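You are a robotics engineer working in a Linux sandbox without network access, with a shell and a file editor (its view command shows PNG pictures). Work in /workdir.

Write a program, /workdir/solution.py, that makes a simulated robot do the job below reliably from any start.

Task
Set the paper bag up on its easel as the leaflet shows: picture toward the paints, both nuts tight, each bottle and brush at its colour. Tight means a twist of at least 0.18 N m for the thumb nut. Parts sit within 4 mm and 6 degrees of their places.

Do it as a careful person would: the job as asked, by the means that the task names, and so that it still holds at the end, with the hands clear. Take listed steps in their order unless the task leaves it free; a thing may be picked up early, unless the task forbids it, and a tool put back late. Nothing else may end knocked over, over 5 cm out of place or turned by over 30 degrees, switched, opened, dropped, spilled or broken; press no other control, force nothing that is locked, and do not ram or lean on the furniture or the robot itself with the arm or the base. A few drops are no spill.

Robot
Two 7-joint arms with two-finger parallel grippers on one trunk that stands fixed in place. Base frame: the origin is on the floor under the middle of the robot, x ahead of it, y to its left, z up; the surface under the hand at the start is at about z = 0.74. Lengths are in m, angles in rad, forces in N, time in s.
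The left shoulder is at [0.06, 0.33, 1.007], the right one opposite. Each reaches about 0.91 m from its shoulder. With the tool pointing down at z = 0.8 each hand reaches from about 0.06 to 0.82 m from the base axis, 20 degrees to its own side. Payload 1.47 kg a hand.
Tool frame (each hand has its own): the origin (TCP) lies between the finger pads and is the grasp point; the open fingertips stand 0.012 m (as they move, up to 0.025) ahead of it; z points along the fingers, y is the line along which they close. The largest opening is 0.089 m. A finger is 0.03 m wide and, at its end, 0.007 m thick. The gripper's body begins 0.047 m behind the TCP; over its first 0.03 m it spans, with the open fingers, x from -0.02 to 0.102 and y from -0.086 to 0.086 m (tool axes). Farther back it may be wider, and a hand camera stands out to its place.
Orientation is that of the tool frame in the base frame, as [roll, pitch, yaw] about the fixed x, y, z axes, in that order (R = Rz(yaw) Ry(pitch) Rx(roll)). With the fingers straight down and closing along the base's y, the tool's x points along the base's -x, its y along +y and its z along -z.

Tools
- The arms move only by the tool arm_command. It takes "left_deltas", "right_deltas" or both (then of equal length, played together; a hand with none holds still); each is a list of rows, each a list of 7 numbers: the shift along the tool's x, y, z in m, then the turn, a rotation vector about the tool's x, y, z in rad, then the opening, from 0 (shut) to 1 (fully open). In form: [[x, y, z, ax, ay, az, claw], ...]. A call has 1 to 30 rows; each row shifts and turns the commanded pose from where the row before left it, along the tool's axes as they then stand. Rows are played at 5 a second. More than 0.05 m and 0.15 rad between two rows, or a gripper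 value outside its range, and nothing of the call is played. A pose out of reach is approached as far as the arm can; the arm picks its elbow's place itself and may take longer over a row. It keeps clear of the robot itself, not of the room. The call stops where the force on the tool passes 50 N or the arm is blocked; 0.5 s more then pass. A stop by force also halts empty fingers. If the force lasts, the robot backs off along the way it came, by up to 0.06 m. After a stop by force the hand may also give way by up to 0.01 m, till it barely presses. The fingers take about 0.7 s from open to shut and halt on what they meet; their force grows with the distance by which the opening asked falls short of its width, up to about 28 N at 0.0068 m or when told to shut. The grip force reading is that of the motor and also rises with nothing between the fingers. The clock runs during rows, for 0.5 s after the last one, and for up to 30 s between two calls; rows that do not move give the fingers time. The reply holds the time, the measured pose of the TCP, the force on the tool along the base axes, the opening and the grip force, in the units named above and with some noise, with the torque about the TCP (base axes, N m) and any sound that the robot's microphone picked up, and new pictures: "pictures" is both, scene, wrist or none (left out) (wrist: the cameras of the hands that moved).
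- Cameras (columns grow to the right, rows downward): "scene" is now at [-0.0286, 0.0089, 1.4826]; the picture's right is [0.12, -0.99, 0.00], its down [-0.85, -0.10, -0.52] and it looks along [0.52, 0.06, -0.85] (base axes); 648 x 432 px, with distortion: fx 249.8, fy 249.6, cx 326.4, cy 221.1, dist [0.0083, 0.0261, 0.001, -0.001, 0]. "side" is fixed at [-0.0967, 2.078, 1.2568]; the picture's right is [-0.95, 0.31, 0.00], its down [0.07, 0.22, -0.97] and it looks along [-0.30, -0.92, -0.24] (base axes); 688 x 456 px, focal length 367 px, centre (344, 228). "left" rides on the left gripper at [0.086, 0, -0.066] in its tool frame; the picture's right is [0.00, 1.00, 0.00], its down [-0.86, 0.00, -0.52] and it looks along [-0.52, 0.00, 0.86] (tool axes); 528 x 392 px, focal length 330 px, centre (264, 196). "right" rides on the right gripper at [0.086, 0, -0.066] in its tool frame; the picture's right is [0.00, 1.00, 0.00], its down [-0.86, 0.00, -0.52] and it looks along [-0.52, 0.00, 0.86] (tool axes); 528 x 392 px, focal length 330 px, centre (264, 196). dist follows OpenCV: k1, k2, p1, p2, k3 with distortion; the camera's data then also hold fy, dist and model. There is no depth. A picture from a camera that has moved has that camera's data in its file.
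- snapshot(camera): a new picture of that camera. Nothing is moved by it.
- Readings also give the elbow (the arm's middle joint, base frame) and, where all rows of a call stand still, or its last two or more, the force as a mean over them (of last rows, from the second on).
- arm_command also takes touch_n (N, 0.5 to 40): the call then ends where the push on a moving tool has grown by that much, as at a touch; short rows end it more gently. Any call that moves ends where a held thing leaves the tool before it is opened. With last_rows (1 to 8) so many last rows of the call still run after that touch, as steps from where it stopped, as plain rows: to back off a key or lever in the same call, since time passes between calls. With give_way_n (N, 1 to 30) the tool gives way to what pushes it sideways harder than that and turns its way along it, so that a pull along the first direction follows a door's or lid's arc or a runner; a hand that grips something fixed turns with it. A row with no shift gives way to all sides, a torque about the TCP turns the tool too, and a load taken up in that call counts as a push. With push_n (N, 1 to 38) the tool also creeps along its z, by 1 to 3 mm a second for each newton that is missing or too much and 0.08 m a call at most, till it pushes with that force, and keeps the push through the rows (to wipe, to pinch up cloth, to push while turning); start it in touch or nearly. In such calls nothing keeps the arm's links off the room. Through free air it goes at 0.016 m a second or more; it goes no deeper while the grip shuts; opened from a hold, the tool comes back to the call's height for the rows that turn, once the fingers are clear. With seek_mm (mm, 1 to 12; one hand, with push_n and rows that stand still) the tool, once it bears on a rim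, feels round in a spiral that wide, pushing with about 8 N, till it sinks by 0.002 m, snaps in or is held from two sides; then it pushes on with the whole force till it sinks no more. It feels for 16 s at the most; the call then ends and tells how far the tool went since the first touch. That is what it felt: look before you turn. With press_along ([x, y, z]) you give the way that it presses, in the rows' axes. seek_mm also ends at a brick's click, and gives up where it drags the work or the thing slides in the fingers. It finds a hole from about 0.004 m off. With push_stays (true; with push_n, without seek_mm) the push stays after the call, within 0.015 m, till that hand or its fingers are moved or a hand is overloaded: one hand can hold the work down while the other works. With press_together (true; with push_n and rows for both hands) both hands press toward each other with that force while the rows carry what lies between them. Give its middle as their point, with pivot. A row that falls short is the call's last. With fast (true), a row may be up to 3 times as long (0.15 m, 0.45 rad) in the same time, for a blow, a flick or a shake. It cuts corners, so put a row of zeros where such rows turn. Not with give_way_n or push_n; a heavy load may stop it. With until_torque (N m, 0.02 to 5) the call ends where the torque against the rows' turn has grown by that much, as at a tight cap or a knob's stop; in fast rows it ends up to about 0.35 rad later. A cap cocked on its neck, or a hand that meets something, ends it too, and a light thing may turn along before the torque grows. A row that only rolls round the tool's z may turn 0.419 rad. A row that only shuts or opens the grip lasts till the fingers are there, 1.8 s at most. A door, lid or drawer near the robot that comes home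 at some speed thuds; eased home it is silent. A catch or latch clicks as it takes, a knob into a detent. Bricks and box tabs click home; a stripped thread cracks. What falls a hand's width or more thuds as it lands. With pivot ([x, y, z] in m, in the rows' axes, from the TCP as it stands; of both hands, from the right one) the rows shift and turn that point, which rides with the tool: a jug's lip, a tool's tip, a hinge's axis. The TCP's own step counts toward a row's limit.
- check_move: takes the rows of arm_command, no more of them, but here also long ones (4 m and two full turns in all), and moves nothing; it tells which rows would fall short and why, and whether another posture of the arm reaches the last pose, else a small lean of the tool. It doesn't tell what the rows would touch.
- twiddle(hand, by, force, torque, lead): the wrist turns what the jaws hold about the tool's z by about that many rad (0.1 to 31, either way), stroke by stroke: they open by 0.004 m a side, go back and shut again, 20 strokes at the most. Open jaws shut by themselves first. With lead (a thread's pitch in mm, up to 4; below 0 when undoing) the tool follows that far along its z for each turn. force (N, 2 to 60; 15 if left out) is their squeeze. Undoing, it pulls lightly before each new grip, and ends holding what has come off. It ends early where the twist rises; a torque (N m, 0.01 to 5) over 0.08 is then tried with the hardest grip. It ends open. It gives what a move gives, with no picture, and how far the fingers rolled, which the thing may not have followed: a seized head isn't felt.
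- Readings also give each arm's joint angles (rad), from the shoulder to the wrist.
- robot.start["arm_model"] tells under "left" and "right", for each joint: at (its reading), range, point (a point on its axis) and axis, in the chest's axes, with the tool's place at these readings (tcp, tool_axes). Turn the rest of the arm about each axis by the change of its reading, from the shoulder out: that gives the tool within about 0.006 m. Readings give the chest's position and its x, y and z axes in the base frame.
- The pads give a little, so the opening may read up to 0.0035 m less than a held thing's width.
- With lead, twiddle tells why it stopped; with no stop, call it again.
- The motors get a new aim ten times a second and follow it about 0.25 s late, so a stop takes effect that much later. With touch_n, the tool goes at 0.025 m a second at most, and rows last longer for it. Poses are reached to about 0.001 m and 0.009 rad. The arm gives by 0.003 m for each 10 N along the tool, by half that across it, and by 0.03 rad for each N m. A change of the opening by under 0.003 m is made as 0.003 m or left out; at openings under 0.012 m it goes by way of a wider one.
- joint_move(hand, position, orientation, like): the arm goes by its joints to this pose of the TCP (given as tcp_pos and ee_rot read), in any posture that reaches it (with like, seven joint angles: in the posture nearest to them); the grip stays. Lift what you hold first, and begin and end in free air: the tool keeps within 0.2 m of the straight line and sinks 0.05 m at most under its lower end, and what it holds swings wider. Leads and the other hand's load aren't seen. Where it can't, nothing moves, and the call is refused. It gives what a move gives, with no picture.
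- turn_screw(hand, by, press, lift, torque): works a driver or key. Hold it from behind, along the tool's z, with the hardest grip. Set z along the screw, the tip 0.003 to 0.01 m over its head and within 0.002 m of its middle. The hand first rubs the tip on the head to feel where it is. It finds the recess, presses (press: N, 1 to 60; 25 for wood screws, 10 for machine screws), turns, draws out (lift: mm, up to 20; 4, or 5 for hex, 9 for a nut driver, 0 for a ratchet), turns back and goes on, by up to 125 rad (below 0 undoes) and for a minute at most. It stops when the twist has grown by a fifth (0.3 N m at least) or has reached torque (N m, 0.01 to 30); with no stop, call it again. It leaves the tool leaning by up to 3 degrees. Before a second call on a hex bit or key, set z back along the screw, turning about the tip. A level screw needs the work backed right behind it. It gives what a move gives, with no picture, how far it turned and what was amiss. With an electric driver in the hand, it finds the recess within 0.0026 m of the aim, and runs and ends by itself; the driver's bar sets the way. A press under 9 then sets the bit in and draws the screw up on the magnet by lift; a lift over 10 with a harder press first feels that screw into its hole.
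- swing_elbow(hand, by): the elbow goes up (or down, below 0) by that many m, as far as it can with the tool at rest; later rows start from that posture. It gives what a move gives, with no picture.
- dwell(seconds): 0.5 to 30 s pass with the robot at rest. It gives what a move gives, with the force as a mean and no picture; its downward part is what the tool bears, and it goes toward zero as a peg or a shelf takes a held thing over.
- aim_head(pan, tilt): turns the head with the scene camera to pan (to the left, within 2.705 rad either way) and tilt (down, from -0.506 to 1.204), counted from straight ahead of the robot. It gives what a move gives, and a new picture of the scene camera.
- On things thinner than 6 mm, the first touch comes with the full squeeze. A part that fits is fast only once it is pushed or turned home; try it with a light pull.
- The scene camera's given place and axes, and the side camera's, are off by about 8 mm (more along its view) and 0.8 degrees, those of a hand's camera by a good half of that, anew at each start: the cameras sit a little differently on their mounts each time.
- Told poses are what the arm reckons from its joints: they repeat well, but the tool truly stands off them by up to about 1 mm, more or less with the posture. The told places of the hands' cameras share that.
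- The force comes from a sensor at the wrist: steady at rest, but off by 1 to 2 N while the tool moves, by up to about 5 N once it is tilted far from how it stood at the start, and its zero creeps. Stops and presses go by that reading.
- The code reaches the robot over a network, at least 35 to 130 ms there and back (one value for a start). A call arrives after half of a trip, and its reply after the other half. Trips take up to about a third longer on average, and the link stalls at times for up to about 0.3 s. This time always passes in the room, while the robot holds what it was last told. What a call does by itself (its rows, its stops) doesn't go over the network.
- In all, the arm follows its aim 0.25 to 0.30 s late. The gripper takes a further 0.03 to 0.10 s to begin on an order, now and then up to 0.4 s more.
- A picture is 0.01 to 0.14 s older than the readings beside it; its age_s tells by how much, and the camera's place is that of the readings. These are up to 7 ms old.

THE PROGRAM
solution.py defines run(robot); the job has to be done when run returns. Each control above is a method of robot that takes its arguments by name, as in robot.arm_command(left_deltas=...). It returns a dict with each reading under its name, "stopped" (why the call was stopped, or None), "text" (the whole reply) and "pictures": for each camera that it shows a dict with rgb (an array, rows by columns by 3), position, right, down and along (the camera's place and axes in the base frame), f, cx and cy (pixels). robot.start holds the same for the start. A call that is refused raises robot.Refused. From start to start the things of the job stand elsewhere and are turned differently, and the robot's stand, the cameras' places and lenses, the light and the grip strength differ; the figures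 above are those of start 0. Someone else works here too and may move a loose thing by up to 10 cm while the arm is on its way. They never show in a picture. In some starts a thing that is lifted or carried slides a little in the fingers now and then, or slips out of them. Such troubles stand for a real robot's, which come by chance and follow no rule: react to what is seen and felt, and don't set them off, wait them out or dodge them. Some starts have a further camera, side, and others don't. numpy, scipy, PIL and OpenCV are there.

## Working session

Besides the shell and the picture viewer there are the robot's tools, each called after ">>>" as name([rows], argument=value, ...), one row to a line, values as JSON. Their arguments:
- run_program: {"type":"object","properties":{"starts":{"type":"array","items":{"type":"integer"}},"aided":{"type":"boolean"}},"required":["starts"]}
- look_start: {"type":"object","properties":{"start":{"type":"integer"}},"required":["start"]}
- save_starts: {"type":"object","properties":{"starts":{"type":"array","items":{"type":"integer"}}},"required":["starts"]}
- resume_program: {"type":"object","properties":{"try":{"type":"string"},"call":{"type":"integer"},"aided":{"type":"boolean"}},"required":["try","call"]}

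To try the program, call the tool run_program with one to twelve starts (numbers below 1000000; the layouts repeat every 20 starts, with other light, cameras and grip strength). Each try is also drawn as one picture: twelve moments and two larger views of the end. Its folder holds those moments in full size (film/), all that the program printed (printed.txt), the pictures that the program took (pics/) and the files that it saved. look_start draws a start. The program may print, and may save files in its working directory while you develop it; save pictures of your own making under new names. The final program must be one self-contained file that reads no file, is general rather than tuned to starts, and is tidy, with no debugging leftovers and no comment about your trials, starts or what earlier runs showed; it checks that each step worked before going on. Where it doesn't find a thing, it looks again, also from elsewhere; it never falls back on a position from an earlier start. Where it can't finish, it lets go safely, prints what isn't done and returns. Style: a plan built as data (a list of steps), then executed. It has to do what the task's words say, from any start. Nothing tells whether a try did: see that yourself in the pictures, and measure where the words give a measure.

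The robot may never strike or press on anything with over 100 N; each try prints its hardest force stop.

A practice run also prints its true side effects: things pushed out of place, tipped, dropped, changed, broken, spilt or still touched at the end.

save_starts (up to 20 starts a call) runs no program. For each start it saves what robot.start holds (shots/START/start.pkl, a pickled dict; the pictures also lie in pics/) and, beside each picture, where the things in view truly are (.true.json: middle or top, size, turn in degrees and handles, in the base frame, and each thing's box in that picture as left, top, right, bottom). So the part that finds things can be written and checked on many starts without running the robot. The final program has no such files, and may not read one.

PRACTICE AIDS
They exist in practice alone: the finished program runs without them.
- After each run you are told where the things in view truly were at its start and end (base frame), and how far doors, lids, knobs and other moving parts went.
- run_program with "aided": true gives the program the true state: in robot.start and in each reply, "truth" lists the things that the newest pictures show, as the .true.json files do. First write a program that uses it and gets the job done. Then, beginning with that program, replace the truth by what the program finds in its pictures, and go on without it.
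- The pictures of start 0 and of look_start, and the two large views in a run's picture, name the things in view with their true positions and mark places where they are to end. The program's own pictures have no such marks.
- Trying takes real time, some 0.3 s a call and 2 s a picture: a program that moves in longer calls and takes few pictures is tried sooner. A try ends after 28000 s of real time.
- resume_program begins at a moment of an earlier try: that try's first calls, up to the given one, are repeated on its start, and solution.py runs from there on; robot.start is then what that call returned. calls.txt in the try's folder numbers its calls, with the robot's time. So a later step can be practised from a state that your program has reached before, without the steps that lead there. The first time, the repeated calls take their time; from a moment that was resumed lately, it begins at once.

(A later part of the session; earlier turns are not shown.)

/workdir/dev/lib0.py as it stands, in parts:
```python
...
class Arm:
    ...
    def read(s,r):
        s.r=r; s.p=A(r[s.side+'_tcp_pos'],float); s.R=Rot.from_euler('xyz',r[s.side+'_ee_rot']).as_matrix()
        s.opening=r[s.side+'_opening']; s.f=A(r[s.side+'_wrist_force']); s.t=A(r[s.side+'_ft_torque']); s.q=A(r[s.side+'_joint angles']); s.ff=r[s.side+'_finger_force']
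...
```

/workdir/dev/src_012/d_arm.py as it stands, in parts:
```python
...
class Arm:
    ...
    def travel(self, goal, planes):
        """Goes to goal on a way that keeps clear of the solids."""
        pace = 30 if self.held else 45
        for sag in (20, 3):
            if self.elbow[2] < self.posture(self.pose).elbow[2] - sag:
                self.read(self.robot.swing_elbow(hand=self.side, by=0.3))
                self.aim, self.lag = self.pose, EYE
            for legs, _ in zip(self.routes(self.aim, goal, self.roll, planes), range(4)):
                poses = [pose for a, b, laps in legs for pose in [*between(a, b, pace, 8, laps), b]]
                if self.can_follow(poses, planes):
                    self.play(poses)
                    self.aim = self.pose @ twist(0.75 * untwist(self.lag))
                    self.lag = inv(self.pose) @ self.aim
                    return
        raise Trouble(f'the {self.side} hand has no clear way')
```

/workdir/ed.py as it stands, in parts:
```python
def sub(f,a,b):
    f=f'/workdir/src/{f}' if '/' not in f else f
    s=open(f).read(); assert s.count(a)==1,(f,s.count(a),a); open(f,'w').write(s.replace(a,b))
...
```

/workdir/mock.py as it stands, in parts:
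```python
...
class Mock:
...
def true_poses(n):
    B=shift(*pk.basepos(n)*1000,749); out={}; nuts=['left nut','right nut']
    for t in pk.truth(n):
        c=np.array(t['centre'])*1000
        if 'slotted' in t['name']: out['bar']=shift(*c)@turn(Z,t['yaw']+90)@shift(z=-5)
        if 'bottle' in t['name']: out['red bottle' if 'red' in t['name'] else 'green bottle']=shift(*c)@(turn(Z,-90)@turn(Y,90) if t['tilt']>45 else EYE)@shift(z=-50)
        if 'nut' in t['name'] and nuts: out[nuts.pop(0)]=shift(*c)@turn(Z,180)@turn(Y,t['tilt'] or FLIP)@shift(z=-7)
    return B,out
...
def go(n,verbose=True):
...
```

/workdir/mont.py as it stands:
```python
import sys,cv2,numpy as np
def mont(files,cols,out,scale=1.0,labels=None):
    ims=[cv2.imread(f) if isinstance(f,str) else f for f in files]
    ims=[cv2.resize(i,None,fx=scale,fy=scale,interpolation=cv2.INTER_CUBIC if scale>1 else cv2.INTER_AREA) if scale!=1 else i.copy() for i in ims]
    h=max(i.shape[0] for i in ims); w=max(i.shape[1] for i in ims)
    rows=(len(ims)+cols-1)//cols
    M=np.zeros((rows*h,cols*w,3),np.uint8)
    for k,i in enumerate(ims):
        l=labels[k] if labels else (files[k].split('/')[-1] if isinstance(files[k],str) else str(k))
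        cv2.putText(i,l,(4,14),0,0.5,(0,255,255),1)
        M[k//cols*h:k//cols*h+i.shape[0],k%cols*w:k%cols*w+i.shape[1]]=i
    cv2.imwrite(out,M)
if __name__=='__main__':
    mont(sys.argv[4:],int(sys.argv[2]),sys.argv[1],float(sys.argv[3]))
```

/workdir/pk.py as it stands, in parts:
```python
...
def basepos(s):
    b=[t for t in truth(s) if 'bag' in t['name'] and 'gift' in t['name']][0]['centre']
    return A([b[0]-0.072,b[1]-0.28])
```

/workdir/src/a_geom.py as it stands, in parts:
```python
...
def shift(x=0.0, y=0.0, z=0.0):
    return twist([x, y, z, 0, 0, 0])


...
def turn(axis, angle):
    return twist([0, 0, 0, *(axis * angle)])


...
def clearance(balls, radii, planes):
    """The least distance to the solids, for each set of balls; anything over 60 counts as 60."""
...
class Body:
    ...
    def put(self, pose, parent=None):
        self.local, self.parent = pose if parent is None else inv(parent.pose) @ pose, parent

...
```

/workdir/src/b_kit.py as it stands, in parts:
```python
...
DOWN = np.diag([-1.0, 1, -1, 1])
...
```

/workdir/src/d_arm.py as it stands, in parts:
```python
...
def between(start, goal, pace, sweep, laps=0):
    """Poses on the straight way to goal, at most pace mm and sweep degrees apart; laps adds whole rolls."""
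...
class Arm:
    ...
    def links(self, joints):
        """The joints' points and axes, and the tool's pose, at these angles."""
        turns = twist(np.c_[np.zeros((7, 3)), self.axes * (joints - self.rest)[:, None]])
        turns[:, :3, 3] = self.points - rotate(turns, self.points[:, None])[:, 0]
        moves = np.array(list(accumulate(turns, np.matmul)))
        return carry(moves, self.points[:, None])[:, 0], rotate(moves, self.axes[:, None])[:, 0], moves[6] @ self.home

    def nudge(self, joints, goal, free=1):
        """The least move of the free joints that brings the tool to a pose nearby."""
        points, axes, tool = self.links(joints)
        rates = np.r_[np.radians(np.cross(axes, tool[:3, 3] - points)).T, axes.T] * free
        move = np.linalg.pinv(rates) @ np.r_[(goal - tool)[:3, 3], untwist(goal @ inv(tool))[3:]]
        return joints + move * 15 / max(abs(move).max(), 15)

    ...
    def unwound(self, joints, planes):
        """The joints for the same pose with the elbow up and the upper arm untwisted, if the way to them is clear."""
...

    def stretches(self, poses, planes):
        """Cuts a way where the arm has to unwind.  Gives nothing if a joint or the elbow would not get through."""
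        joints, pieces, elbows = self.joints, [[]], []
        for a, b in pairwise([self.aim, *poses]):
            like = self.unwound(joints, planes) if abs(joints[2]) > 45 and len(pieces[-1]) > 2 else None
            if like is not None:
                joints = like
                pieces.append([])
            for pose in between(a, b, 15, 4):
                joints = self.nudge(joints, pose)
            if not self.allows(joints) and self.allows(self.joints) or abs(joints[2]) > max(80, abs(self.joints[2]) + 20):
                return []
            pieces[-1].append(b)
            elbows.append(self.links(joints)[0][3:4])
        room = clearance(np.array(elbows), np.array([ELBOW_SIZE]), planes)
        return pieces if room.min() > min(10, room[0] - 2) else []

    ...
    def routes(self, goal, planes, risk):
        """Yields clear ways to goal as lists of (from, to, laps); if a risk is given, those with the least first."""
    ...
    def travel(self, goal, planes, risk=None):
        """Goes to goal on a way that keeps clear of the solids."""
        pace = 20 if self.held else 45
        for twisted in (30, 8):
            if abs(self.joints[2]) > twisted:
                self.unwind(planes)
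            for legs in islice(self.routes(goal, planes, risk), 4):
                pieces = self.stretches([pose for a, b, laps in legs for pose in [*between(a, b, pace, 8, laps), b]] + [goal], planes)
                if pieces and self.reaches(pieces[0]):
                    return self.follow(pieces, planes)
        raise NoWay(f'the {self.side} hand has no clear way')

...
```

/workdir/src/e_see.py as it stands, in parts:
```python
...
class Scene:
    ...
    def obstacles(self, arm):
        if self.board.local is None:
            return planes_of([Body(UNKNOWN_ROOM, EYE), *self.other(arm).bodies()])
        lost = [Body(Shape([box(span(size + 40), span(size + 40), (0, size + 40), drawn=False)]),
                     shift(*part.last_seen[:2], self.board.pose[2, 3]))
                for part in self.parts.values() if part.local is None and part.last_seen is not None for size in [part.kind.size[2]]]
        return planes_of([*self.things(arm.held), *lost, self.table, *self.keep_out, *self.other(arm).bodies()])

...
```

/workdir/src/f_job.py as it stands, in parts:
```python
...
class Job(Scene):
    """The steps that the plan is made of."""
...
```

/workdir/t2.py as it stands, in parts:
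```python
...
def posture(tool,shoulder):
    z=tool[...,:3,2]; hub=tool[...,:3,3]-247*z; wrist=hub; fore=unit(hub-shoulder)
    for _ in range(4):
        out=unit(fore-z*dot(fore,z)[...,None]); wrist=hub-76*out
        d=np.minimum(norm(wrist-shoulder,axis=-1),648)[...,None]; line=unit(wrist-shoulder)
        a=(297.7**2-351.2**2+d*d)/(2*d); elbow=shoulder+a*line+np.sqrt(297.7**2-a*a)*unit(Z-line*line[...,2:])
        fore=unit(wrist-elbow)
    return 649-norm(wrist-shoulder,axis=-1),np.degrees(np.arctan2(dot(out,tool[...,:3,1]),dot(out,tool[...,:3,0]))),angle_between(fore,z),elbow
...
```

```bash
cd /workdir && cat dv.py ed.py; (timeout 500 python -W ignore t58.py "left nut" "[0,7,12]" 20 2>&1 | cut -c1-600 > v/n.txt &  timeout 500 python -W ignore t58.py "bar" "[0,7,12]" 20 2>&1 | cut -c1-600 > v/b.txt; wait; cat v/n.txt v/b.txt)
```

```text
"""dev helpers: load the sources, draw overlays"""
import pickle,glob,sys,time,cv2,numpy as np
from mont import mont
import pk
np.set_printoptions(suppress=True,linewidth=200,precision=2)
for f in sorted(glob.glob('/workdir/src/[a-y]_*.py')): exec(compile(open(f).read(),f,'exec'))
def overlay(view,bodies,blockers=(),k=2,crop=None,rot=True):
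    im=cv2.resize(view.rgb[:,:,::-1].copy(),None,fx=k,fy=k,interpolation=cv2.INTER_CUBIC)
    for b in bodies:
        if b.pose is None: continue
        e=edge_offsets(b,view,[x for x in [*bodies,*blockers] if x.pose is not None],2)
        for p,o,s in zip(view.pixels(e.local),e.offset,e.strength):
            c=(0,255,0) if abs(o)<0.6 and s>0.2 else (0,255,255) if abs(o)<1.2 and s>0.2 else (255,0,255)
            cv2.circle(im,tuple(np.round(((p+.5)*k-.5)*8).astype(int)),6,c,-1,cv2.LINE_AA,3)
    if crop is not None:
        c=((view.project(np.array([crop[0]]))[0]+.5)*k).astype(int); h=crop[1]
        c=np.clip(c,h,np.array(im.shape[1::-1])-h); im=im[c[1]-h:c[1]+h,c[0]-h:c[0]+h]
    return cv2.rotate(im,cv2.ROTATE_180) if rot else im
def sub(f,a,b):
    f=f'/workdir/src/{f}' if '/' not in f else f
    s=open(f).read(); assert s.count(a)==1,(f,s.count(a),a); open(f,'w').write(s.replace(a,b))
def block(f,start,end,new):
    f=f'/workdir/src/{f}' if '/' not in f else f
    s=open(f).read(); assert s.count(start)==1,(f,s.count(start),start); i=s.index(start); j=len(s) if end is None else s.index(end,i+1); open(f,'w').write(s[:i]+new+s[j:])
A,B,C,D,E,F,Z_='a_geom.py','b_kit.py','c_vision.py','d_arm.py','e_see.py','f_job.py','z_debug.py'
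left nut; 0; .....X..............; 133s; X [64. 24. 37.] yaw 3  4s
left nut; 7; .s..................; 114s; s [  3. -94.  37.] yaw 75 [-13. -48.] 5s
left nut; 12; ....................; 159s
bar; 0; ....................; 8s
bar; 7; ....................; 7s
bar; 12; ....................; 5s
```

```bash
cd /workdir && cat t19.py; (timeout 560 python -W ignore t58.py "left upright" "[0,7,12]" 20 2>&1 | cut -c1-600 > v/n.txt &  timeout 560 python -W ignore t52.py 0 bag "[0,5,12]" 2>&1 | cut -c1-200 | uniq | head -30 > v/b.txt; wait; cat v/n.txt v/b.txt)
```

```text
import mock
from mock import *
A=dv.Arm; tr=A.travel; st=A.stretches; al=A.allows
log=[]
def stretches(s,poses,planes):
    r=st(s,poses,planes); log.append('ok' if r else ('limit %s'%s.bad.round() if s.bad is not None else 'elbow')); s.bad=None; return r
def allows(s,j):
    r=al(s,j); s.bad=None if r else j; return r
def travel(s,goal,planes,risk=None):
    log.clear()
    try: tr(s,goal,planes,risk)
    except NoWay:
        print('   NOWAY',s.joints.round(),desc(s,s.aim),s.aim[:3,3].round(),'->',desc(s,goal),goal[:3,3].round(),'room',s.clearance(np.array([s.aim,goal]),planes).round(),log[:3],[f.name for f in __import__('traceback').extract_stack()[3:-1]]); raise
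A.travel=travel; A.stretches=stretches; A.allows=allows
for n in sys.argv[1:]: go(int(n),1)
left upright; 0; .......X............; 27s; X [ 13. 294.  12.] yaw 94  0s
left upright; 7; ..............s.....; 31s; s [ 64. 132.  42.] yaw 76 [-135.  -38.] 15s
left upright; 12; ....................; 17s
0 [0.43 0.05] - - - 2 - - - - 1 - 1 
5 [0.58 0.05] - 3 3 3 - 3 3 3 1 3 1 
12 [0.48 0.05] 2 2 2 2 - 2 2 2 1 2 1 
```

```bash
cd /workdir && ls runs; for d in runs/019*/* runs/020*/* runs/021*/*; do [ -f $d/printed.txt ] && echo "$d: $(grep -c 'does not show' $d/printed.txt) $(grep 'does not show' $d/printed.txt | sed 's/The //;s/ does not.*//' | tr '\n' ',')"; done; cat lg.py; df -h . | tail -1
```

```text
002_start11
003_start16
004_start16
005_start16
006_start12
006_start2
006_start22
007_start12
008_start12
009_start12
010_start0
010_start1
010_start10
010_start13
010_start16
010_start17
010_start18
010_start3
010_start4
010_start5
010_start7
010_start8
011_start0
011_start1
011_start10
011_start16
011_start17
011_start18
011_start3
011_start7
011_start8
012_start0
012_start12
012_start18
012_start3
012_start7
013_start12
014_start12
015_start100
015_start101
015_start103
015_start107
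015_start112
015_start116
015_start117
015_start118
016_start120
016_start121
016_start122
016_start124
016_start125
016_start126
016_start129
016_start131
017_start140
017_start143
017_start147
017_start148
017_start156
017_start157
017_start158
017_start159
018_start160
018_start161
018_start162
018_start164
018_start167
018_start169
018_start171
018_start173
019_start200
019_start201
019_start202
019_start203
019_start204
019_start205
019_start206
019_start207
020_start167
020_start180
020_start181
020_start185
020_start187
020_start188
020_start193
020_start195
021_start108
021_start109
021_start110
021_start111
021_start112
021_start113
021_start114
021_start116
"""offline access to a run's log"""
from dv import *
def load(path):
    ev=[]
    for p in sorted(glob.glob(path[:path.rindex('/')]+'/log*.pkl')):
        f=open(p,'rb')
        try:
            while 1: ev.append(pickle.load(f))
        except Exception: pass
    return ev[0] if 'events' in ev[0] else dict(start=ev[0],events=ev[1:])
class Log:
    def __init__(s,run):
        d=load(glob.glob(f'/workdir/runs/{run}/**/log*.pkl',recursive=True)[0]); s.start=d['start']; s.ev=d['events']
        s.photos={e[2]:e for e in s.ev if e[0]=='photo'}; s.vis=[e for e in s.ev if e[0]=='vision']; s.calls={e[1]:e for e in s.ev if e[0]=='call'}
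        s.Refused=Exception; s.job=Job(s); s.cache={}
    def thing(s,n): return None if n is None else s.job.parts.get(n) or getattr(s.job,n)
    def restore(s,st):
        j=s.job; j.base.local=st['base']; j.board.local=st['board']
        for k,(loc,par,se,ti,*more) in st['parts'].items(): p=j.parts[k]; p.local,p.parent,p.seated,p.tight=loc,s.thing(par),se,ti; p.hold,p.last_seen=more or (loc,None)
        for k,a in st['arms'].items():
            arm=getattr(j,k); arm.pose,arm.opening,arm.elbow,arm.parked,arm.roll,arm.aim,arm.jaws=[a[x] for x in('pose','opening','elbow','parked','roll','aim','jaws')]; arm.mount.local=a['mount']; arm.held=s.thing(a['held'])
        j.keep_out=[Body(sh,EYE,j.board) for sh in ([] if st['surveyed'] else [UNSURVEYED])+KEEP_OUT]
        return j
    def view(s,n):
        if n not in s.cache:
            _,_,_,side,pic,st,truth=s.photos[n]; pic=dict(pic); pic['rgb']=cv2.imdecode(pic['rgb'],1); blinds=[]
            for k,a in st['arms'].items():
                arm=Arm(s,k); arm.pose,arm.opening,arm.elbow=a['pose'],a['opening'],a['elbow']; blinds+=arm.bodies()[:1 if k==side else 2]
            s.cache[n]=View(pic,getattr(s.job,side).mount if side else s.job.head_mount,blinds); s.cache[n].n=n; s.cache[n].truth=truth; s.cache[n].side=side
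        return s.cache[n]
    def arg(s,a):
        if a[0]=='view': v=s.view(a[1]); v.local=a[2]; return v
        if a[0]=='thing': return s.thing(a[1])
        if a[0]=='list': return [s.arg(b) for b in a[1]]
        return a[1]
    def at(s,e):
        s.restore(e[4]); return [s.arg(a) for a in e[3]]
    def show(s,n):
        s.restore(s.photos[n][5]); return overlay(s.view(n),s.job.things() if s.job.base.local is not None else [])
/dev/vda        252G  2.9G   79G   4% /
```

```bash
cd /workdir && (timeout 560 python -W ignore t52.py 1 bag "[0]" "[0,1]" 2>&1 | cut -c1-200 | uniq | head -40 > v/n.txt & timeout 560 python -W ignore t52.py 0 bag "[1,2,4,6]" "[0,1,2,5]" 2>&1 | cut -c1-200 | uniq | head -30 > v/b.txt; wait; cat v/n.txt v/b.txt); python -c "
import pk
print([(n,*pk.basepos(n).round(3)) for n in range(20)])" | sed 's/np.float64//g'
```

```text
Trying to i: the bag cannot be gripped where it is
Not done: i.
start 0 robot time 9 calls 4 cpu 7 swings 0 jm 0 j2 30 limits set() elbow y rel -481

  bag: pick r tilt 0 cam [ 1. -0.  0.] slack 94 roll 71 bend 52 at [  1.  -0. 188.] w 59 back [  0.   0. -55.] 0s
      place r tilt 90 cam [ 0. -0. -1.] slack 253 roll -61 bend 62 SPARE HIDDEN 0.4
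  bag: pick l tilt 0 cam [-0. -1.  0.] slack 189 roll -55 bend 62 at [  0.   0. 151.] w 5 back [  0.  -0. -76.] 2s
Trying to i: the right hand finds no place to go to
  bag: pick l tilt 0 cam [-0. -1.  0.] slack 189 roll -55 bend 62 at [  0.   0. 151.] w 5 back [  0.  -0. -76.] 16s
  bag: pick l tilt 0 cam [-0. -1.  0.] slack 189 roll -55 bend 62 at [  0.   0. 151.] w 5 back [  0.  -0. -76.] 22s
  bag: pick l tilt 0 cam [-0. -1.  0.] slack 189 roll -55 bend 62 at [  0.   0. 151.] w 5 back [  0.  -0. -76.] 29s
  bag: pick l tilt 0 cam [-0. -1.  0.] slack 189 roll -55 bend 62 at [  0.   0. 151.] w 5 back [  0.  -0. -76.] 35s
Trying to f: the right hand finds no place to go to
Not done: i, f.
start 0 robot time 68 calls 25 cpu 64 swings 1 jm 1 j2 41 limits set() elbow y rel -481

0 [0.43 0.05] - - 
1 [ 0.58 -0.1 ] - 2 - 2 
2 [ 0.53 -0.1 ] 2 2 2 2 
4 [ 0.53 -0.1 ] 2 2 - 2 
6 [ 0.58 -0.  ] 2 3 3 2 
[(0, (0.428), (0.046)), (1, (0.578), (-0.104)), (2, (0.528), (-0.104)), (3, (0.528), (0.046)), (4, (0.528), (-0.104)), (5, (0.578), (0.046)), (6, (0.578), (-0.004)), (7, (0.678), (-0.054)), (8, (0.628), (-0.054)), (9, (0.478), (-0.104)), (10, (0.528), (0.046)), (11, (0.478), (-0.054)), (12, (0.478), (0.046)), (13, (0.628), (-0.004)), (14, (0.478), (-0.004)), (15, (0.628), (-0.104)), (16, (0.528), (-0.004)), (17, (0.478), (0.046)), (18, (0.578), (0.096)), (19, (0.628), (-0.004))]
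```

```bash
cd /workdir && for d in runs/017* runs/018* runs/019* runs/020* runs/021*; do f=$(find $d -name printed.txt | head -1); echo "$d: $(grep 'does not show' $f | sed 's/The //;s/ does not.*//' | tr '\n' ',')"; done; find runs/019_start200 -maxdepth 2 | grep -v 'png$' | grep -v json | head -20
```

```text
runs/017_start140: right nut,
runs/017_start143: 
runs/017_start147: 
runs/017_start148: 
runs/017_start156: 
runs/017_start157: 
runs/017_start158: right nut,
runs/017_start159: 
runs/018_start160: 
runs/018_start161: 
runs/018_start162: 
runs/018_start164: 
runs/018_start167: 
runs/018_start169: 
runs/018_start171: 
runs/018_start173: 
runs/019_start200: right nut,
runs/019_start201: 
runs/019_start202: 
runs/019_start203: right upright,
runs/019_start204: 
runs/019_start205: right nut,
runs/019_start206: 
runs/019_start207: 
runs/020_start167: 
runs/020_start180: 
runs/020_start181: 
runs/020_start185: 
runs/020_start187: 
runs/020_start188: 
runs/020_start193: 
runs/020_start195: 
runs/021_start108: left nut,
runs/021_start109: left upright,
runs/021_start110: 
runs/021_start111: 
runs/021_start112: right nut,
runs/021_start113: 
runs/021_start114: 
runs/021_start116: 
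runs/019_start200
runs/019_start200/dbg.txt
runs/019_start200/calls.txt
runs/019_start200/solution.py
runs/019_start200/printed.txt
runs/019_start200/log.pkl
```

```bash
cd /workdir && for r in 019_start200 019_start203 019_start205 021_start108 021_start109 021_start112; do echo $r; sed -n '/ inspect/,$p' runs/$r/dbg.txt | grep -i 'gauge' | grep -E 'nut|upright' | cut -c1-170; done
```

```text
019_start200
[ 967.0 #530]   gauge -> True right upright [106, 107] [ 34.8 -73.2  10.   -0.2  -0.1  -0.3]  share 0.68 cpu 1.8
[ 967.0 #530]   gauge -> True left upright [106, 107] [35.1 73.4 10.   0.1  0.1 -1.1]  share 0.81 cpu 1.6
[ 967.0 #530]   gauge -> True left nut [106, 107] [ 35.2  73.2 210.9  -0.    0.1  -0. ]  share 0.85 cpu 1.2
[ 967.0 #530]   gauge -> False right nut [106, 107] [ 35.  -73.5 211.    0.    0.   -0. ]  share 0.00 cpu 1.2
019_start203
[1022.4 #537]   gauge -> True right upright [111, 112] [ 31.8 -73.   22.2  -0.2   0.3  -3.3]  share 0.72 cpu 1.6
[1022.4 #537]   gauge -> True left upright [111, 112] [34.9 73.3  9.7  0.1 -0.2 -1.1]  share 0.79 cpu 1.5
[1022.4 #537]   gauge -> True left nut [111, 112] [ 35.1  73.4 211.1  -0.    0.1   0. ]  share 0.87 cpu 1.3
[1022.4 #537]   gauge -> True right nut [111, 112] [ 35.2 -72.8 211.3  -0.1   0.    0. ]  share 0.87 cpu 1.3
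019_start205
[ 923.9 #501]   gauge -> True right upright [104, 105] [ 35.4 -73.7  10.   -0.1   0.4   0.6]  share 0.72 cpu 1.7
[ 923.9 #501]   gauge -> True left upright [104, 105] [34.9 73.2  9.6  0.2 -0.2 -1.2]  share 0.74 cpu 1.5
[ 923.9 #501]   gauge -> True left nut [104, 105] [ 35.1  73.2 210.9  -0.    0.    0. ]  share 0.79 cpu 1.3
[ 923.9 #501]   gauge -> False right nut [104, 105] [ 35.  -73.1 211.   -0.    0.    0. ]  share 0.63 cpu 1.2
021_start108
[1614.1 #778]   gauge -> True right upright [160, 161] [ 35.2 -73.3  10.2   0.4   0.4 179.7] err [0.5 0.1 0.1] true tilt 0 yaw 88.0 share 0.68 cpu 1.7
[1614.1 #778]   gauge -> True left upright [160, 161] [35.1 73.3  9.9  0.1 -0.  -1.3] err [-0.   0.2 -0.2] true tilt 0 yaw -92.0 share 0.79 cpu 1.5
[1614.1 #778]   gauge -> False left nut [160, 161] [ 35.   73.5 211.    0.   -0.   -0. ] err [-0.2  0.5 -0.1] true tilt 0 yaw 83.0 share 0.79 cpu 1.1
[1614.1 #778]   gauge -> True right nut [160, 161] [ 35.1 -73.5 211.   -0.    0.    0. ] err [-0.2 -0.5 -0.1] true tilt 0 yaw -39.0 share 0.73 cpu 1.2
021_start109
[1294.8 #692]   gauge -> True right upright [144, 145] [ 34.9 -73.2  10.1  -0.2   0.   -0.8] err [-0.1  0.1  0. ] true tilt 0 yaw -92.0 share 0.71 cpu 1.8
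[1294.8 #692]   gauge -> True left upright [144, 145] [ 33.2  72.6   6.1  -0.6  -0.5 177.9] err [-2.6 -1.  -4. ] true tilt 0 yaw -92.0 share 0.71 cpu 1.4
[1294.8 #692]   gauge -> True left nut [144, 145] [ 35.   73.5 211.2  -0.    0.    0. ] err [0.  0.6 0.1] true tilt 0 yaw 121.0 share 0.69 cpu 1.3
[1294.8 #692]   gauge -> True right nut [144, 145] [ 35.1 -73.5 211.3   0.    0.   -0. ] err [ 0.1 -0.4  0.2] true tilt 0 yaw -17.0 share 0.86 cpu 1.4
021_start112
[1199.2 #644]   gauge -> True right upright [129, 130] [ 34.9 -73.2  10.   -0.3   0.   -1.3] err [-1.2  0.4 -0.2] true tilt 0 yaw -92.0 share 0.64 cpu 1.8
[1199.2 #644]   gauge -> True left upright [129, 130] [35.1 73.2  9.5  0.  -0.1 -1.2] err [-1.8  0.2 -0.7] true tilt 0 yaw -91.0 share 0.79 cpu 1.5
[1199.2 #644]   gauge -> True left nut [129, 130] [ 34.9  73.4 210.9  -0.    0.    0. ] err [-1.9  0.3 -0.4] true tilt 0 yaw 43.0 share 0.85 cpu 1.3
[1199.2 #644]   gauge -> False right nut [129, 130] [ 35.1 -73.2 211.1  -0.    0.   -0. ] err [-1.2 -0.2 -0.2] true tilt 0 yaw 92.0 share 0.61 cpu 1.3
```

```bash
cd /workdir && cat > t59.py <<'EOF'
import sys
src=open('t19.py').read().replace("for n in sys.argv[1:]: go(int(n),1)","")
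exec(src)
exec(open('t52.py').read().replace('l[:150]','l[:330]'))
EOF
timeout 560 python -W ignore t59.py 1 bag "[0]" "[1]" 2>&1 | cut -c1-330 | uniq | head -14;  timeout 560 python -W ignore t59.py 1 bag "[0,1]" "[2,5]" 2>&1 | cut -c1-330 | uniq | head -24
```

```text
  bag: pick r tilt 0 cam [ 1. -0.  0.] slack 94 roll 71 bend 52 at [  1.  -0. 188.] w 59 back [  0.   0. -55.] 2s
      place r tilt 90 cam [ 0. -0. -1.] slack 253 roll -61 bend 62 SPARE HIDDEN 0.4
  bag: pick l tilt 0 cam [-0. -1.  0.] slack 189 roll -55 bend 62 at [  0.   0. 151.] w 5 back [  0.  -0. -76.] 4s
   NOWAY [  75.   12.   -0.  138. -103.   83.  -30.] r tilt 90 cam [ 0. -0. -1.] slack 300 roll -31 bend 67 [396.  46. 961.] -> r tilt 0 cam [ 1. -0.  0.] slack 223 roll -27 bend 69 [ 330. -470. 1120.] room [36. 60.] ['elbow', 'elbow', 'elbow'] ['run', 'install', 'pick', 'pick', 'park', 'stand_aside', 'go_to_best']
   NOWAY [  75.   12.   -0.  138. -103.   83.  -30.] r tilt 90 cam [ 0. -0. -1.] slack 300 roll -31 bend 67 [396.  46. 961.] -> r tilt 0 cam [0.9 0.5 0. ] slack 223 roll -57 bend 69 [ 330. -470. 1120.] room [36. 60.] ['elbow', 'elbow', 'elbow'] ['run', 'install', 'pick', 'pick', 'park', 'stand_aside', 'go_to_best']
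   NOWAY [  75.   12.   -0.  138. -103.   83.  -30.] r tilt 90 cam [ 0. -0. -1.] slack 300 roll -31 bend 67 [396.  46. 961.] -> r tilt 0 cam [ 0.9 -0.5  0. ] slack 223 roll 3 bend 69 [ 330. -470. 1120.] room [36. 60.] ['elbow', 'elbow', 'elbow'] ['run', 'install', 'pick', 'pick', 'park', 'stand_aside', 'go_to_best']
   NOWAY [  75.   12.   -0.  138. -103.   83.  -30.] r tilt 90 cam [ 0. -0. -1.] slack 300 roll -31 bend 67 [396.  46. 961.] -> r tilt 0 cam [ 1. -0.  0.] slack 234 roll -16 bend 67 [ 330. -410. 1120.] room [36. 60.] ['elbow', 'elbow', 'elbow'] ['run', 'install', 'pick', 'pick', 'park', 'stand_aside', 'go_to_best']
   NOWAY [  75.   12.   -0.  138. -103.   83.  -30.] r tilt 90 cam [ 0. -0. -1.] slack 300 roll -31 bend 67 [396.  46. 961.] -> r tilt 0 cam [0.9 0.5 0. ] slack 234 roll -46 bend 67 [ 330. -410. 1120.] room [36. 60.] ['elbow', 'elbow', 'elbow'] ['run', 'install', 'pick', 'pick', 'park', 'stand_aside', 'go_to_best']
Trying to i: the right hand finds no place to go to
  bag: pick l tilt 0 cam [-0. -1.  0.] slack 189 roll -55 bend 62 at [  0.   0. 151.] w 5 back [  0.  -0. -76.] 9s
  bag: pick l tilt 0 cam [-0. -1.  0.] slack 189 roll -55 bend 62 at [  0.   0. 151.] w 5 back [  0.  -0. -76.] 11s
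  bag: pick l tilt 0 cam [-0. -1.  0.] slack 189 roll -55 bend 62 at [  0.   0. 151.] w 5 back [  0.  -0. -76.] 14s
  bag: pick l tilt 0 cam [-0. -1.  0.] slack 189 roll -55 bend 62 at [  0.   0. 151.] w 5 back [  0.  -0. -76.] 17s
   NOWAY [  75.   12.   -0.  138. -103.   83.  -30.] r tilt 90 cam [ 0. -0. -1.] slack 300 roll -31 bend 67 [396.  46. 961.] -> r tilt 0 cam [ 1. -0.  0.] slack 223 roll -27 bend 69 [ 330. -470. 1120.] room [36. 60.] ['elbow', 'elbow', 'elbow'] ['run', 'finish', 'park', 'stand_aside', 'go_to_best']
Trying to i: the bag cannot be gripped where it is
Not done: i.
start 0 robot time 9 calls 4 cpu 3 swings 0 jm 0 j2 30 limits set() elbow y rel -481

  bag: pick r tilt 15 cam [0.1 1.  0. ] slack 311 roll 3 bend 25 at [  1.  -0. 188.] w 59 back [  0.   0. -55.] 0s
      place r tilt 90 cam [-0.  0. -1.] slack 253 roll -61 bend 62 SPARE HIDDEN 0.4
  bag: pick l tilt 0 cam [-0. -1. -0.] slack 189 roll -55 bend 62 at [  0.   0. 151.] w 5 back [  0.  -0. -76.] 1s
   NOWAY [  75.   12.    0.  138. -103.   83.  -30.] r tilt 90 cam [-0.  0. -1.] slack 300 roll -31 bend 67 [396.  46. 961.] -> r tilt 0 cam [ 1. -0.  0.] slack 223 roll -27 bend 69 [ 330. -470. 1120.] room [36. 60.] ['elbow', 'elbow', 'elbow'] ['run', 'install', 'pick', 'pick', 'park', 'stand_aside', 'go_to_best']
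   NOWAY [  75.   12.    0.  138. -103.   83.  -30.] r tilt 90 cam [-0.  0. -1.] slack 300 roll -31 bend 67 [396.  46. 961.] -> r tilt 0 cam [0.9 0.5 0. ] slack 223 roll -57 bend 69 [ 330. -470. 1120.] room [36. 60.] ['elbow', 'elbow', 'elbow'] ['run', 'install', 'pick', 'pick', 'park', 'stand_aside', 'go_to_best']
   NOWAY [  75.   12.    0.  138. -103.   83.  -30.] r tilt 90 cam [-0.  0. -1.] slack 300 roll -31 bend 67 [396.  46. 961.] -> r tilt 0 cam [ 0.9 -0.5  0. ] slack 223 roll 3 bend 69 [ 330. -470. 1120.] room [36. 60.] ['elbow', 'elbow', 'elbow'] ['run', 'install', 'pick', 'pick', 'park', 'stand_aside', 'go_to_best']
   NOWAY [  75.   12.    0.  138. -103.   83.  -30.] r tilt 90 cam [-0.  0. -1.] slack 300 roll -31 bend 67 [396.  46. 961.] -> r tilt 0 cam [ 1. -0.  0.] slack 234 roll -16 bend 67 [ 330. -410. 1120.] room [36. 60.] ['elbow', 'elbow', 'elbow'] ['run', 'install', 'pick', 'pick', 'park', 'stand_aside', 'go_to_best']
   NOWAY [  75.   12.    0.  138. -103.   83.  -30.] r tilt 90 cam [-0.  0. -1.] slack 300 roll -31 bend 67 [396.  46. 961.] -> r tilt 0 cam [0.9 0.5 0. ] slack 234 roll -46 bend 67 [ 330. -410. 1120.] room [36. 60.] ['elbow', 'elbow', 'elbow'] ['run', 'install', 'pick', 'pick', 'park', 'stand_aside', 'go_to_best']
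Trying to i: the right hand finds no place to go to
  bag: pick l tilt 0 cam [-0. -1. -0.] slack 189 roll -55 bend 62 at [  0.   0. 151.] w 5 back [  0.  -0. -76.] 6s
  bag: pick l tilt 0 cam [-0. -1. -0.] slack 189 roll -55 bend 62 at [  0.   0. 151.] w 5 back [  0.  -0. -76.] 9s
  bag: pick l tilt 0 cam [-0. -1. -0.] slack 189 roll -55 bend 62 at [  0.   0. 151.] w 5 back [  0.  -0. -76.] 12s
  bag: pick l tilt 0 cam [-0. -1. -0.] slack 189 roll -55 bend 62 at [  0.   0. 151.] w 5 back [  0.  -0. -76.] 14s
   NOWAY [  75.   12.    0.  138. -103.   83.  -30.] r tilt 90 cam [-0.  0. -1.] slack 300 roll -31 bend 67 [396.  46. 961.] -> r tilt 0 cam [ 1. -0.  0.] slack 223 roll -27 bend 69 [ 330. -470. 1120.] room [36. 60.] ['elbow', 'elbow', 'elbow'] ['run', 'finish', 'park', 'stand_aside', 'go_to_best']
   NOWAY [  75.   12.    0.  138. -103.   83.  -30.] r tilt 90 cam [-0.  0. -1.] slack 300 roll -31 bend 67 [396.  46. 961.] -> r tilt 0 cam [0.9 0.5 0. ] slack 223 roll -57 bend 69 [ 330. -470. 1120.] room [36. 60.] ['elbow', 'elbow', 'elbow'] ['run', 'finish', 'park', 'stand_aside', 'go_to_best']
   NOWAY [  75.   12.    0.  138. -103.   83.  -30.] r tilt 90 cam [-0.  0. -1.] slack 300 roll -31 bend 67 [396.  46. 961.] -> r tilt 0 cam [ 0.9 -0.5  0. ] slack 223 roll 3 bend 69 [ 330. -470. 1120.] room [36. 60.] ['elbow', 'elbow', 'elbow'] ['run', 'finish', 'park', 'stand_aside', 'go_to_best']
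   NOWAY [  75.   12.    0.  138. -103.   83.  -30.] r tilt 90 cam [-0.  0. -1.] slack 300 roll -31 bend 67 [396.  46. 961.] -> r tilt 0 cam [ 1. -0.  0.] slack 234 roll -16 bend 67 [ 330. -410. 1120.] room [36. 60.] ['elbow', 'elbow', 'elbow'] ['run', 'finish', 'park', 'stand_aside', 'go_to_best']
   NOWAY [  75.   12.    0.  138. -103.   83.  -30.] r tilt 90 cam [-0.  0. -1.] slack 300 roll -31 bend 67 [396.  46. 961.] -> r tilt 0 cam [0.9 0.5 0. ] slack 234 roll -46 bend 67 [ 330. -410. 1120.] room [36. 60.] ['elbow', 'elbow', 'elbow'] ['run', 'finish', 'park', 'stand_aside', 'go_to_best']
Trying to f: the right hand finds no place to go to
Not done: i, f.
```

```bash
cd /workdir && grep -h -B1 -A1 '!!' runs/021*/dbg.txt | grep -E 'no clear|no place|cannot go' | cut -c1-150 | head -20; cat > t60.py <<'EOF'
import mock
from mock import *
n=0; robot=Mock(n); B,poses=true_poses(n); j=Job(robot); j.base.put(B); j.board.put(B); j.keep_out=j.keep_out[1:]
for nm in('right upright','left upright','bag'): p=j.parts[nm]; p.put(B@p.place,j.base)
a=j.right; a.joints=np.array([75,12,0,138,-103,83,-30.]); a.pose=a.aim=a.links(a.joints)[2]; a.roll=-30; a.opening=a.jaws=68; print(a.pose)
j.left.pose=shift(330,470,1120)@DOWN
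planes=j.obstacles(a)
for yaw in range(0,360,30):
    goal=shift(330,-470,1120)@turn(Z,yaw)@DOWN
    for legs in islice(a.routes(goal,planes,None),1):
        ps=[p for x,y,l in legs for p in between(x,y,45,8,l)]; q=a.joints; out=[]
        for x,y in pairwise([a.aim,*ps]):
            for p in between(x,y,15,4): q=a.nudge(q,p)
            out.append(q)
        print(yaw,a.posture(goal).roll.round(),bool(a.stretches(ps,planes)),np.array(out)[:,2].round(),clearance(np.array([a.links(q)[0][3:4] for q in out]),np.array([110]),planes).min())
EOF
python -W ignore t60.py
```

```text
[ 177.0 #87]   !! lower_into the left hand has no clear way
[ 179.5 #88]   !! lower_into the left hand has no clear way
[[  0.01   0.01   1.   397.81]
 [ -0.01   1.    -0.01  44.56]
 [ -1.    -0.01   0.01 960.21]
 [  0.     0.     0.     1.  ]]
0 153.0 False [ -0.  -0.  -0.  -1.  -2.  -2.  -3.  -4.  -5.  -7.  -8.  -9. -10. -12. -13. -14. -15. -16. -17. -17. -18. -18. -19. -19. -19. -19. -20. -20. -20. -21. -21. -21. -22. -22. -22. -23. -23. -23. -24.
 -24. -24. -25. -25. -25. -25. -26. -26.] -51.30389404296875
30 123.0 False [ -0.  -0.  -1.  -1.  -2.  -3.  -4.  -5.  -6.  -8.  -9. -10. -12. -13. -14. -15. -16. -17. -18. -18. -19. -19. -20. -20. -20. -21. -21. -21. -22. -22. -23. -23. -24. -24. -25. -25. -26. -26. -27.
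 -27. -28. -28. -28.] -53.2239990234375
60 93.0 False [ -0.  -0.  -1.  -1.  -2.  -3.  -4.  -6.  -7.  -9. -10. -12. -13. -14. -16. -17. -17. -18. -19. -19. -20. -20. -20. -21. -21. -22. -22. -23. -24. -24. -25. -25. -26. -27. -27. -28. -29. -29. -30.
 -31.] -55.0224609375
90 63.0 False [ -0.  -0.  -1.  -2.  -3.  -4.  -5.  -7.  -9. -10. -12. -13. -15. -16. -17. -18. -19. -19. -20. -21. -21. -22. -22. -23. -23. -24. -25. -26. -26. -27. -28. -29. -30. -31. -32. -33.] -57.04571533203125
120 33.0 False [ -0.  -0.  -1.  -2.  -3.  -5.  -6.  -8. -10. -12. -13. -15. -16. -18. -19. -19. -20. -21. -21. -22. -23. -23. -24. -25. -26. -27. -28. -29. -30. -31. -32. -34. -35.] -59.2552490234375
150 3.0 False [ -0.  -1.  -1.  -3.  -4.  -6.  -8. -10. -12. -14. -16. -17. -18. -19. -20. -21. -22. -23. -23. -24. -25. -26. -28. -29. -30. -32. -33. -35. -37.] -61.38275146484375
180 -27.0 False [ -0.  -1.  -2.  -3.  -5.  -7. -10. -12. -14. -16. -18. -19. -20. -21. -22. -23. -24. -25. -26. -27. -29. -30. -32. -34. -36. -38.] -63.7076416015625
210 -57.0 False [ -0.  -1.  -3.  -5.  -7. -10. -12. -15. -17. -19. -20. -21. -23. -24. -25. -27. -28. -30. -32. -34. -36. -39.] -65.9716796875
240 -87.0 False [ -0.  -2.  -3.  -6.  -9. -12. -15. -18. -20. -21. -23. -24. -26. -27. -29. -31. -34. -37. -40.] -68.306640625
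270 -117.0 False [ -1.  -2.  -5.  -8. -12. -16. -19. -21. -23. -24. -26. -28. -31. -33. -37. -40.] -71.36846923828125
300 -147.0 False [ -1.  -3.  -6. -10. -15. -18. -21. -23. -25. -27. -30. -33. -36. -41.] -74.11468505859375
```

```bash
cd /workdir && cat > e1.py <<'EOF'
from ed import *
sub(D,"def stretches(self, poses, planes):","def stretches(self, poses, planes, twisted):")
sub(D,"if abs(joints[2]) > 45 and len","if abs(joints[2]) > twisted and len")
sub(D,"""                pieces = self.stretches([pose for a, b, laps in legs for pose in [*between(a, b, pace, 8, laps), b]] + [goal], planes)
""","""                poses = [pose for a, b, laps in legs for pose in [*between(a, b, pace, 8, laps), b]]
                pieces = self.stretches([*poses, goal], planes, 1.5 * twisted)
""")
EOF
PYTHONPATH=. python e1.py; sed -i 's/def stretches(s,poses,planes):/def stretches(s,poses,planes,k):/; s/r=st(s,poses,planes);/r=st(s,poses,planes,k);/' t19.py
(timeout 560 python -W ignore t59.py 0 bag "[0,17]" 2>&1 | cut -c1-330 | uniq | head -14 > v/n.txt & timeout 560 python -W ignore t59.py 0 bag "[9,18]" 2>&1 | cut -c1-330 | uniq | head -14 > v/b.txt; wait; cat v/n.txt v/b.txt); grep -l 'no clear way' runs/021*/dbg.txt;  grep -h -B8 -A8 'no clear way' runs/021*/dbg.txt | cut -c1-190 | head -30
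```

```text
0 [0.43 0.05] - - - 2 - - - - 1 - 1 
17 [0.48 0.05] 2 2 2 2 - 2 2 2 1 2 1 
9 [ 0.48 -0.1 ] 2 2 2 2 1 2 2 2 1 2 1 
18 [0.58 0.1 ] 3 3 3 3 - 3 3 3 1 3 1 
runs/021_start116/dbg.txt
[ 147.0 #78]   search -> right upright [17, 18, 19, 20] [  8.7 152.5  12.    0.3 126.  126.1] err [0.1 0.1 0.1] true tilt 90 yaw -160.0 cpu 15.6
[ 147.0 #78]  choose_grip -> False right upright final True cpu 0.2
[ 147.0 #78]  choose_grip -> True right upright final False cpu 0.3
[ 147.0 #78]  pick right upright left tilt 1 cam [0. 1. 0.] slack 226 roll 108 bend 34 at [-0. -9. 20.]
[ 166.8 #81]    gauge -> True right upright [21] [  8.9 152.7  12.5   0.8 126.4 126.3] err [0.1 0.1 0.4] true tilt 90 yaw -160.0 share 0.88 cpu 0.6
[ 166.8 #81]   resight -> True right upright [21] [  8.9 152.7  12.5   0.8 126.4 126.3] err [0.1 0.1 0.4] true tilt 90 yaw -160.0 cpu 0.6
[ 175.2 #86]  pick -> opening 24.0 cpu 0.7
[ 175.2 #86]  lower_into right upright left tilt 0 cam [-0.  1. -0.] slack 187 roll 141 bend 40 final False at [-129.73 -105.47   15.82    0.06 -127.25 -127.26]
[ 177.0 #87]   !! lower_into the left hand has no clear way
[ 177.0 #87]  lower_into right upright left tilt 0 cam [-0.  1. -0.] slack 187 roll 141 bend 40 final False at [-129.73 -105.47   15.82    0.06 -127.25 -127.26]
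[ 179.5 #88]   !! lower_into the left hand has no clear way
[ 179.5 #88]  lower_into right upright left tilt 0 cam [-0.  1. -0.] slack 187 roll 141 bend 40 final False at [-129.73 -105.47   15.82    0.06 -127.25 -127.26]
[ 188.2 #92]    gauge -> True right upright [22] [-130.9 -104.7   50.     0.4  126.9  127.6] err [-0.4  0.3  1.5] true tilt 90 yaw 160.0 share 0.74 cpu 0.8
[ 188.2 #92]   measure_held -> moved 0.44 cpu 0.8
[ 190.6 #93]   steer -> False to [-164.96  -31.57   20.83] at [-165.04  -31.71   20.55] F [-0.6  0.1 -0.8] cpu 0.0
[ 192.0 #94]   steer -> False to [-164.96  -31.57   10.83] at [-164.96  -31.91   10.95] F [-0.2  0.3 -0.4] cpu 0.0
[ 192.0 #95]    gauge -> True right upright [23] [-130.4 -105.1   21.     0.3  126.8  127.6] err [-0.6  0.9  1.6] true tilt 90 yaw 159.0 share 0.79 cpu 0.7
[ 192.0 #95]   measure_held -> moved 0.38 cpu 0.8
[ 193.8 #96]   steer -> False to [-165.21  -31.54    8.34] at [-165.34  -31.46    8.29] F [-0.1  0.5 -0.4] cpu 0.0
```

```bash
cd /workdir && timeout 560 python -W ignore t59.py 1 bag "[0]" "[1]" 2>&1 | cut -c1-330 | uniq | head -5; cat >> t60.py <<'EOF'
print('---')
goal=shift(330,-470,1120)@turn(Z,180)@DOWN
for legs in islice(a.routes(goal,planes,None),1):
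    ps=[p for x,y,l in legs for p in between(x,y,45,8,l)]; q=a.joints
    for x,y in pairwise([a.aim,*ps]):
        if abs(q[2])>12:
            l=a.unwound(q,planes); print('unwind',l); q=q if l is None else l
        for p in between(x,y,15,4): q=a.nudge(q,p)
        print(q.round(),a.links(q)[0][3].round(),clearance(a.links(q)[0][3:4][None],np.array([110]),planes))
EOF
sed -i 's/a.stretches(ps,planes)/a.stretches(ps,planes,12)/' t60.py; python -W ignore t60.py | sed -n '/---/,$p'
```

```text
  bag: pick r tilt 0 cam [ 1. -0.  0.] slack 94 roll 71 bend 52 at [  1.  -0. 188.] w 59 back [  0.   0. -55.] 2s
      place r tilt 90 cam [ 0. -0. -1.] slack 253 roll -61 bend 62 SPARE HIDDEN 0.4
  bag: pick l tilt 0 cam [-0. -1.  0.] slack 189 roll -55 bend 62 at [  0.   0. 151.] w 5 back [  0.  -0. -76.] 4s
   NOWAY [  75.   12.   -0.  138. -103.   83.  -30.] r tilt 90 cam [ 0. -0. -1.] slack 300 roll -31 bend 67 [396.  46. 961.] -> r tilt 0 cam [ 1. -0.  0.] slack 223 roll -27 bend 69 [ 330. -470. 1120.] room [36. 60.] ['elbow', 'elbow', 'elbow'] ['run', 'install', 'pick', 'pick', 'park', 'stand_aside', 'go_to_best']
   NOWAY [  75.   12.   -0.  138. -103.   83.  -30.] r tilt 90 cam [ 0. -0. -1.] slack 300 roll -31 bend 67 [396.  46. 961.] -> r tilt 0 cam [0.9 0.5 0. ] slack 223 roll -57 bend 69 [ 330. -470. 1120.] room [36. 60.] ['elbow', 'elbow', 'elbow'] ['run', 'install', 'pick', 'pick', 'park', 'stand_aside', 'go_to_best']
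---
[  74.    6.   -0.  142. -102.   79.  -25.] [  83. -251. 1293.] [60.]
[  73.   -1.   -1.  146. -101.   75.  -21.] [  75. -283. 1300.] [60.]
[  72.   -7.   -2.  149. -100.   70.  -18.] [  66. -315. 1304.] [60.]
[ 71. -14.  -3. 153. -98.  66. -15.] [  57. -348. 1304.] [60.]
[ 71. -20.  -5. 155. -96.  62. -14.] [  47. -382. 1300.] [60.]
[ 70. -27.  -7. 158. -93.  59. -13.] [  36. -415. 1291.] [60.]
[ 69. -34. -10. 160. -90.  57. -13.] [  25. -446. 1279.] [57.75]
[ 68. -41. -12. 162. -86.  55. -14.] [  13. -476. 1262.] [28.41]
[ 67. -47. -14. 164. -81.  55. -16.] [   1. -502. 1243.] [2.23]
unwind [ 48.43 -45.87  -0.   164.47 -74.42  41.88 -18.62]
[ 49. -51.  -4. 166. -68.  43. -22.] [ -67. -480. 1231.] [23.58]
[ 49. -57.  -7. 166. -62.  45. -24.] [ -76. -498. 1212.] [6.13]
[ 49. -61. -10. 166. -56.  48. -26.] [ -84. -511. 1194.] [-7.22]
[ 49. -65. -12. 165. -51.  52. -27.] [ -92. -520. 1179.] [-15.9]
unwind [ 31.96 -63.64   0.   167.08 -34.59  41.56 -39.38]
[ 31. -65.  -3. 165. -31.  46. -39.] [-148. -460. 1176.] [43.8]
[ 30. -66.  -6. 163. -28.  51. -39.] [-151. -459. 1172.] [44.78]
[ 29. -66.  -8. 160. -25.  55. -37.] [-154. -455. 1172.] [49.13]
[ 27. -66. -10. 157. -23.  60. -36.] [-156. -448. 1175.] [55.93]
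[ 25. -64. -12. 154. -21.  64. -34.] [-155. -440. 1181.] [60.]
[ 22. -62. -13. 150. -19.  68. -32.] [-153. -430. 1190.] [60.]
unwind [ -0.19 -59.76   0.   150.93  -0.02  64.44 -48.84]
[ -3. -57.  -1. 147.   0.  69. -46.] [-155. -320. 1212.] [60.]
[ -6. -53.  -3. 143.   0.  73. -43.] [-142. -311. 1225.] [60.]
[ -9. -49.  -4. 139.  -0.  77. -39.] [-126. -305. 1238.] [60.]
[-12. -45.  -4. 135.  -1.  80. -36.] [-109. -300. 1250.] [60.]
[-14. -41.  -5. 130.  -1.  84. -32.] [ -90. -297. 1262.] [60.]
[-17. -37.  -5. 126.  -2.  88. -28.] [ -70. -296. 1273.] [60.]
[-19. -33.  -6. 121.  -3.  91. -24.] [ -50. -298. 1282.] [60.]
```

```bash
cd /workdir && cat > e1.py <<'EOF'
from ed import *
sub(D,"for twisted in (30, 8):","for twisted, tries in ((30, 4), (8, 40)):")
sub(D,"islice(self.routes(goal, planes, risk), 4)","islice(self.routes(goal, planes, risk), tries)")
EOF
PYTHONPATH=. python e1.py; (timeout 560 python -W ignore t59.py 1 bag "[0]" 2>&1 | cut -c1-330 | uniq | grep -v '^$' | tail -14 > v/n.txt & timeout 560 python -W ignore t59.py 0 bag "[1,8,13]" 2>&1 | cut -c1-330 | uniq | head -14 > v/b.txt; wait; cat v/n.txt v/b.txt)
```

```text
Trying to i: the bag cannot be gripped where it is
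Not done: i.
start 0 robot time 9 calls 4 cpu 20 swings 0 jm 0 j2 30 limits set() elbow y rel -481
Trying to i: the bag cannot be gripped where it is
Not done: i.
start 0 robot time 9 calls 4 cpu 1 swings 0 jm 0 j2 30 limits set() elbow y rel -481
Trying to i: the bag cannot be gripped where it is
Not done: i.
start 0 robot time 9 calls 4 cpu 44 swings 0 jm 0 j2 30 limits set() elbow y rel -481
0 [0.43 0.05] - 2 - 2 - 2 2 2 1 2 1 
1 [ 0.58 -0.1 ] - 2 - - 1 2 2 2 1 2 1 
8 [ 0.63 -0.05] - - - - - - - - 1 - 1 
13 [ 0.63 -0.  ] 3 3 3 3 - 3 3 3 1 3 1 
```

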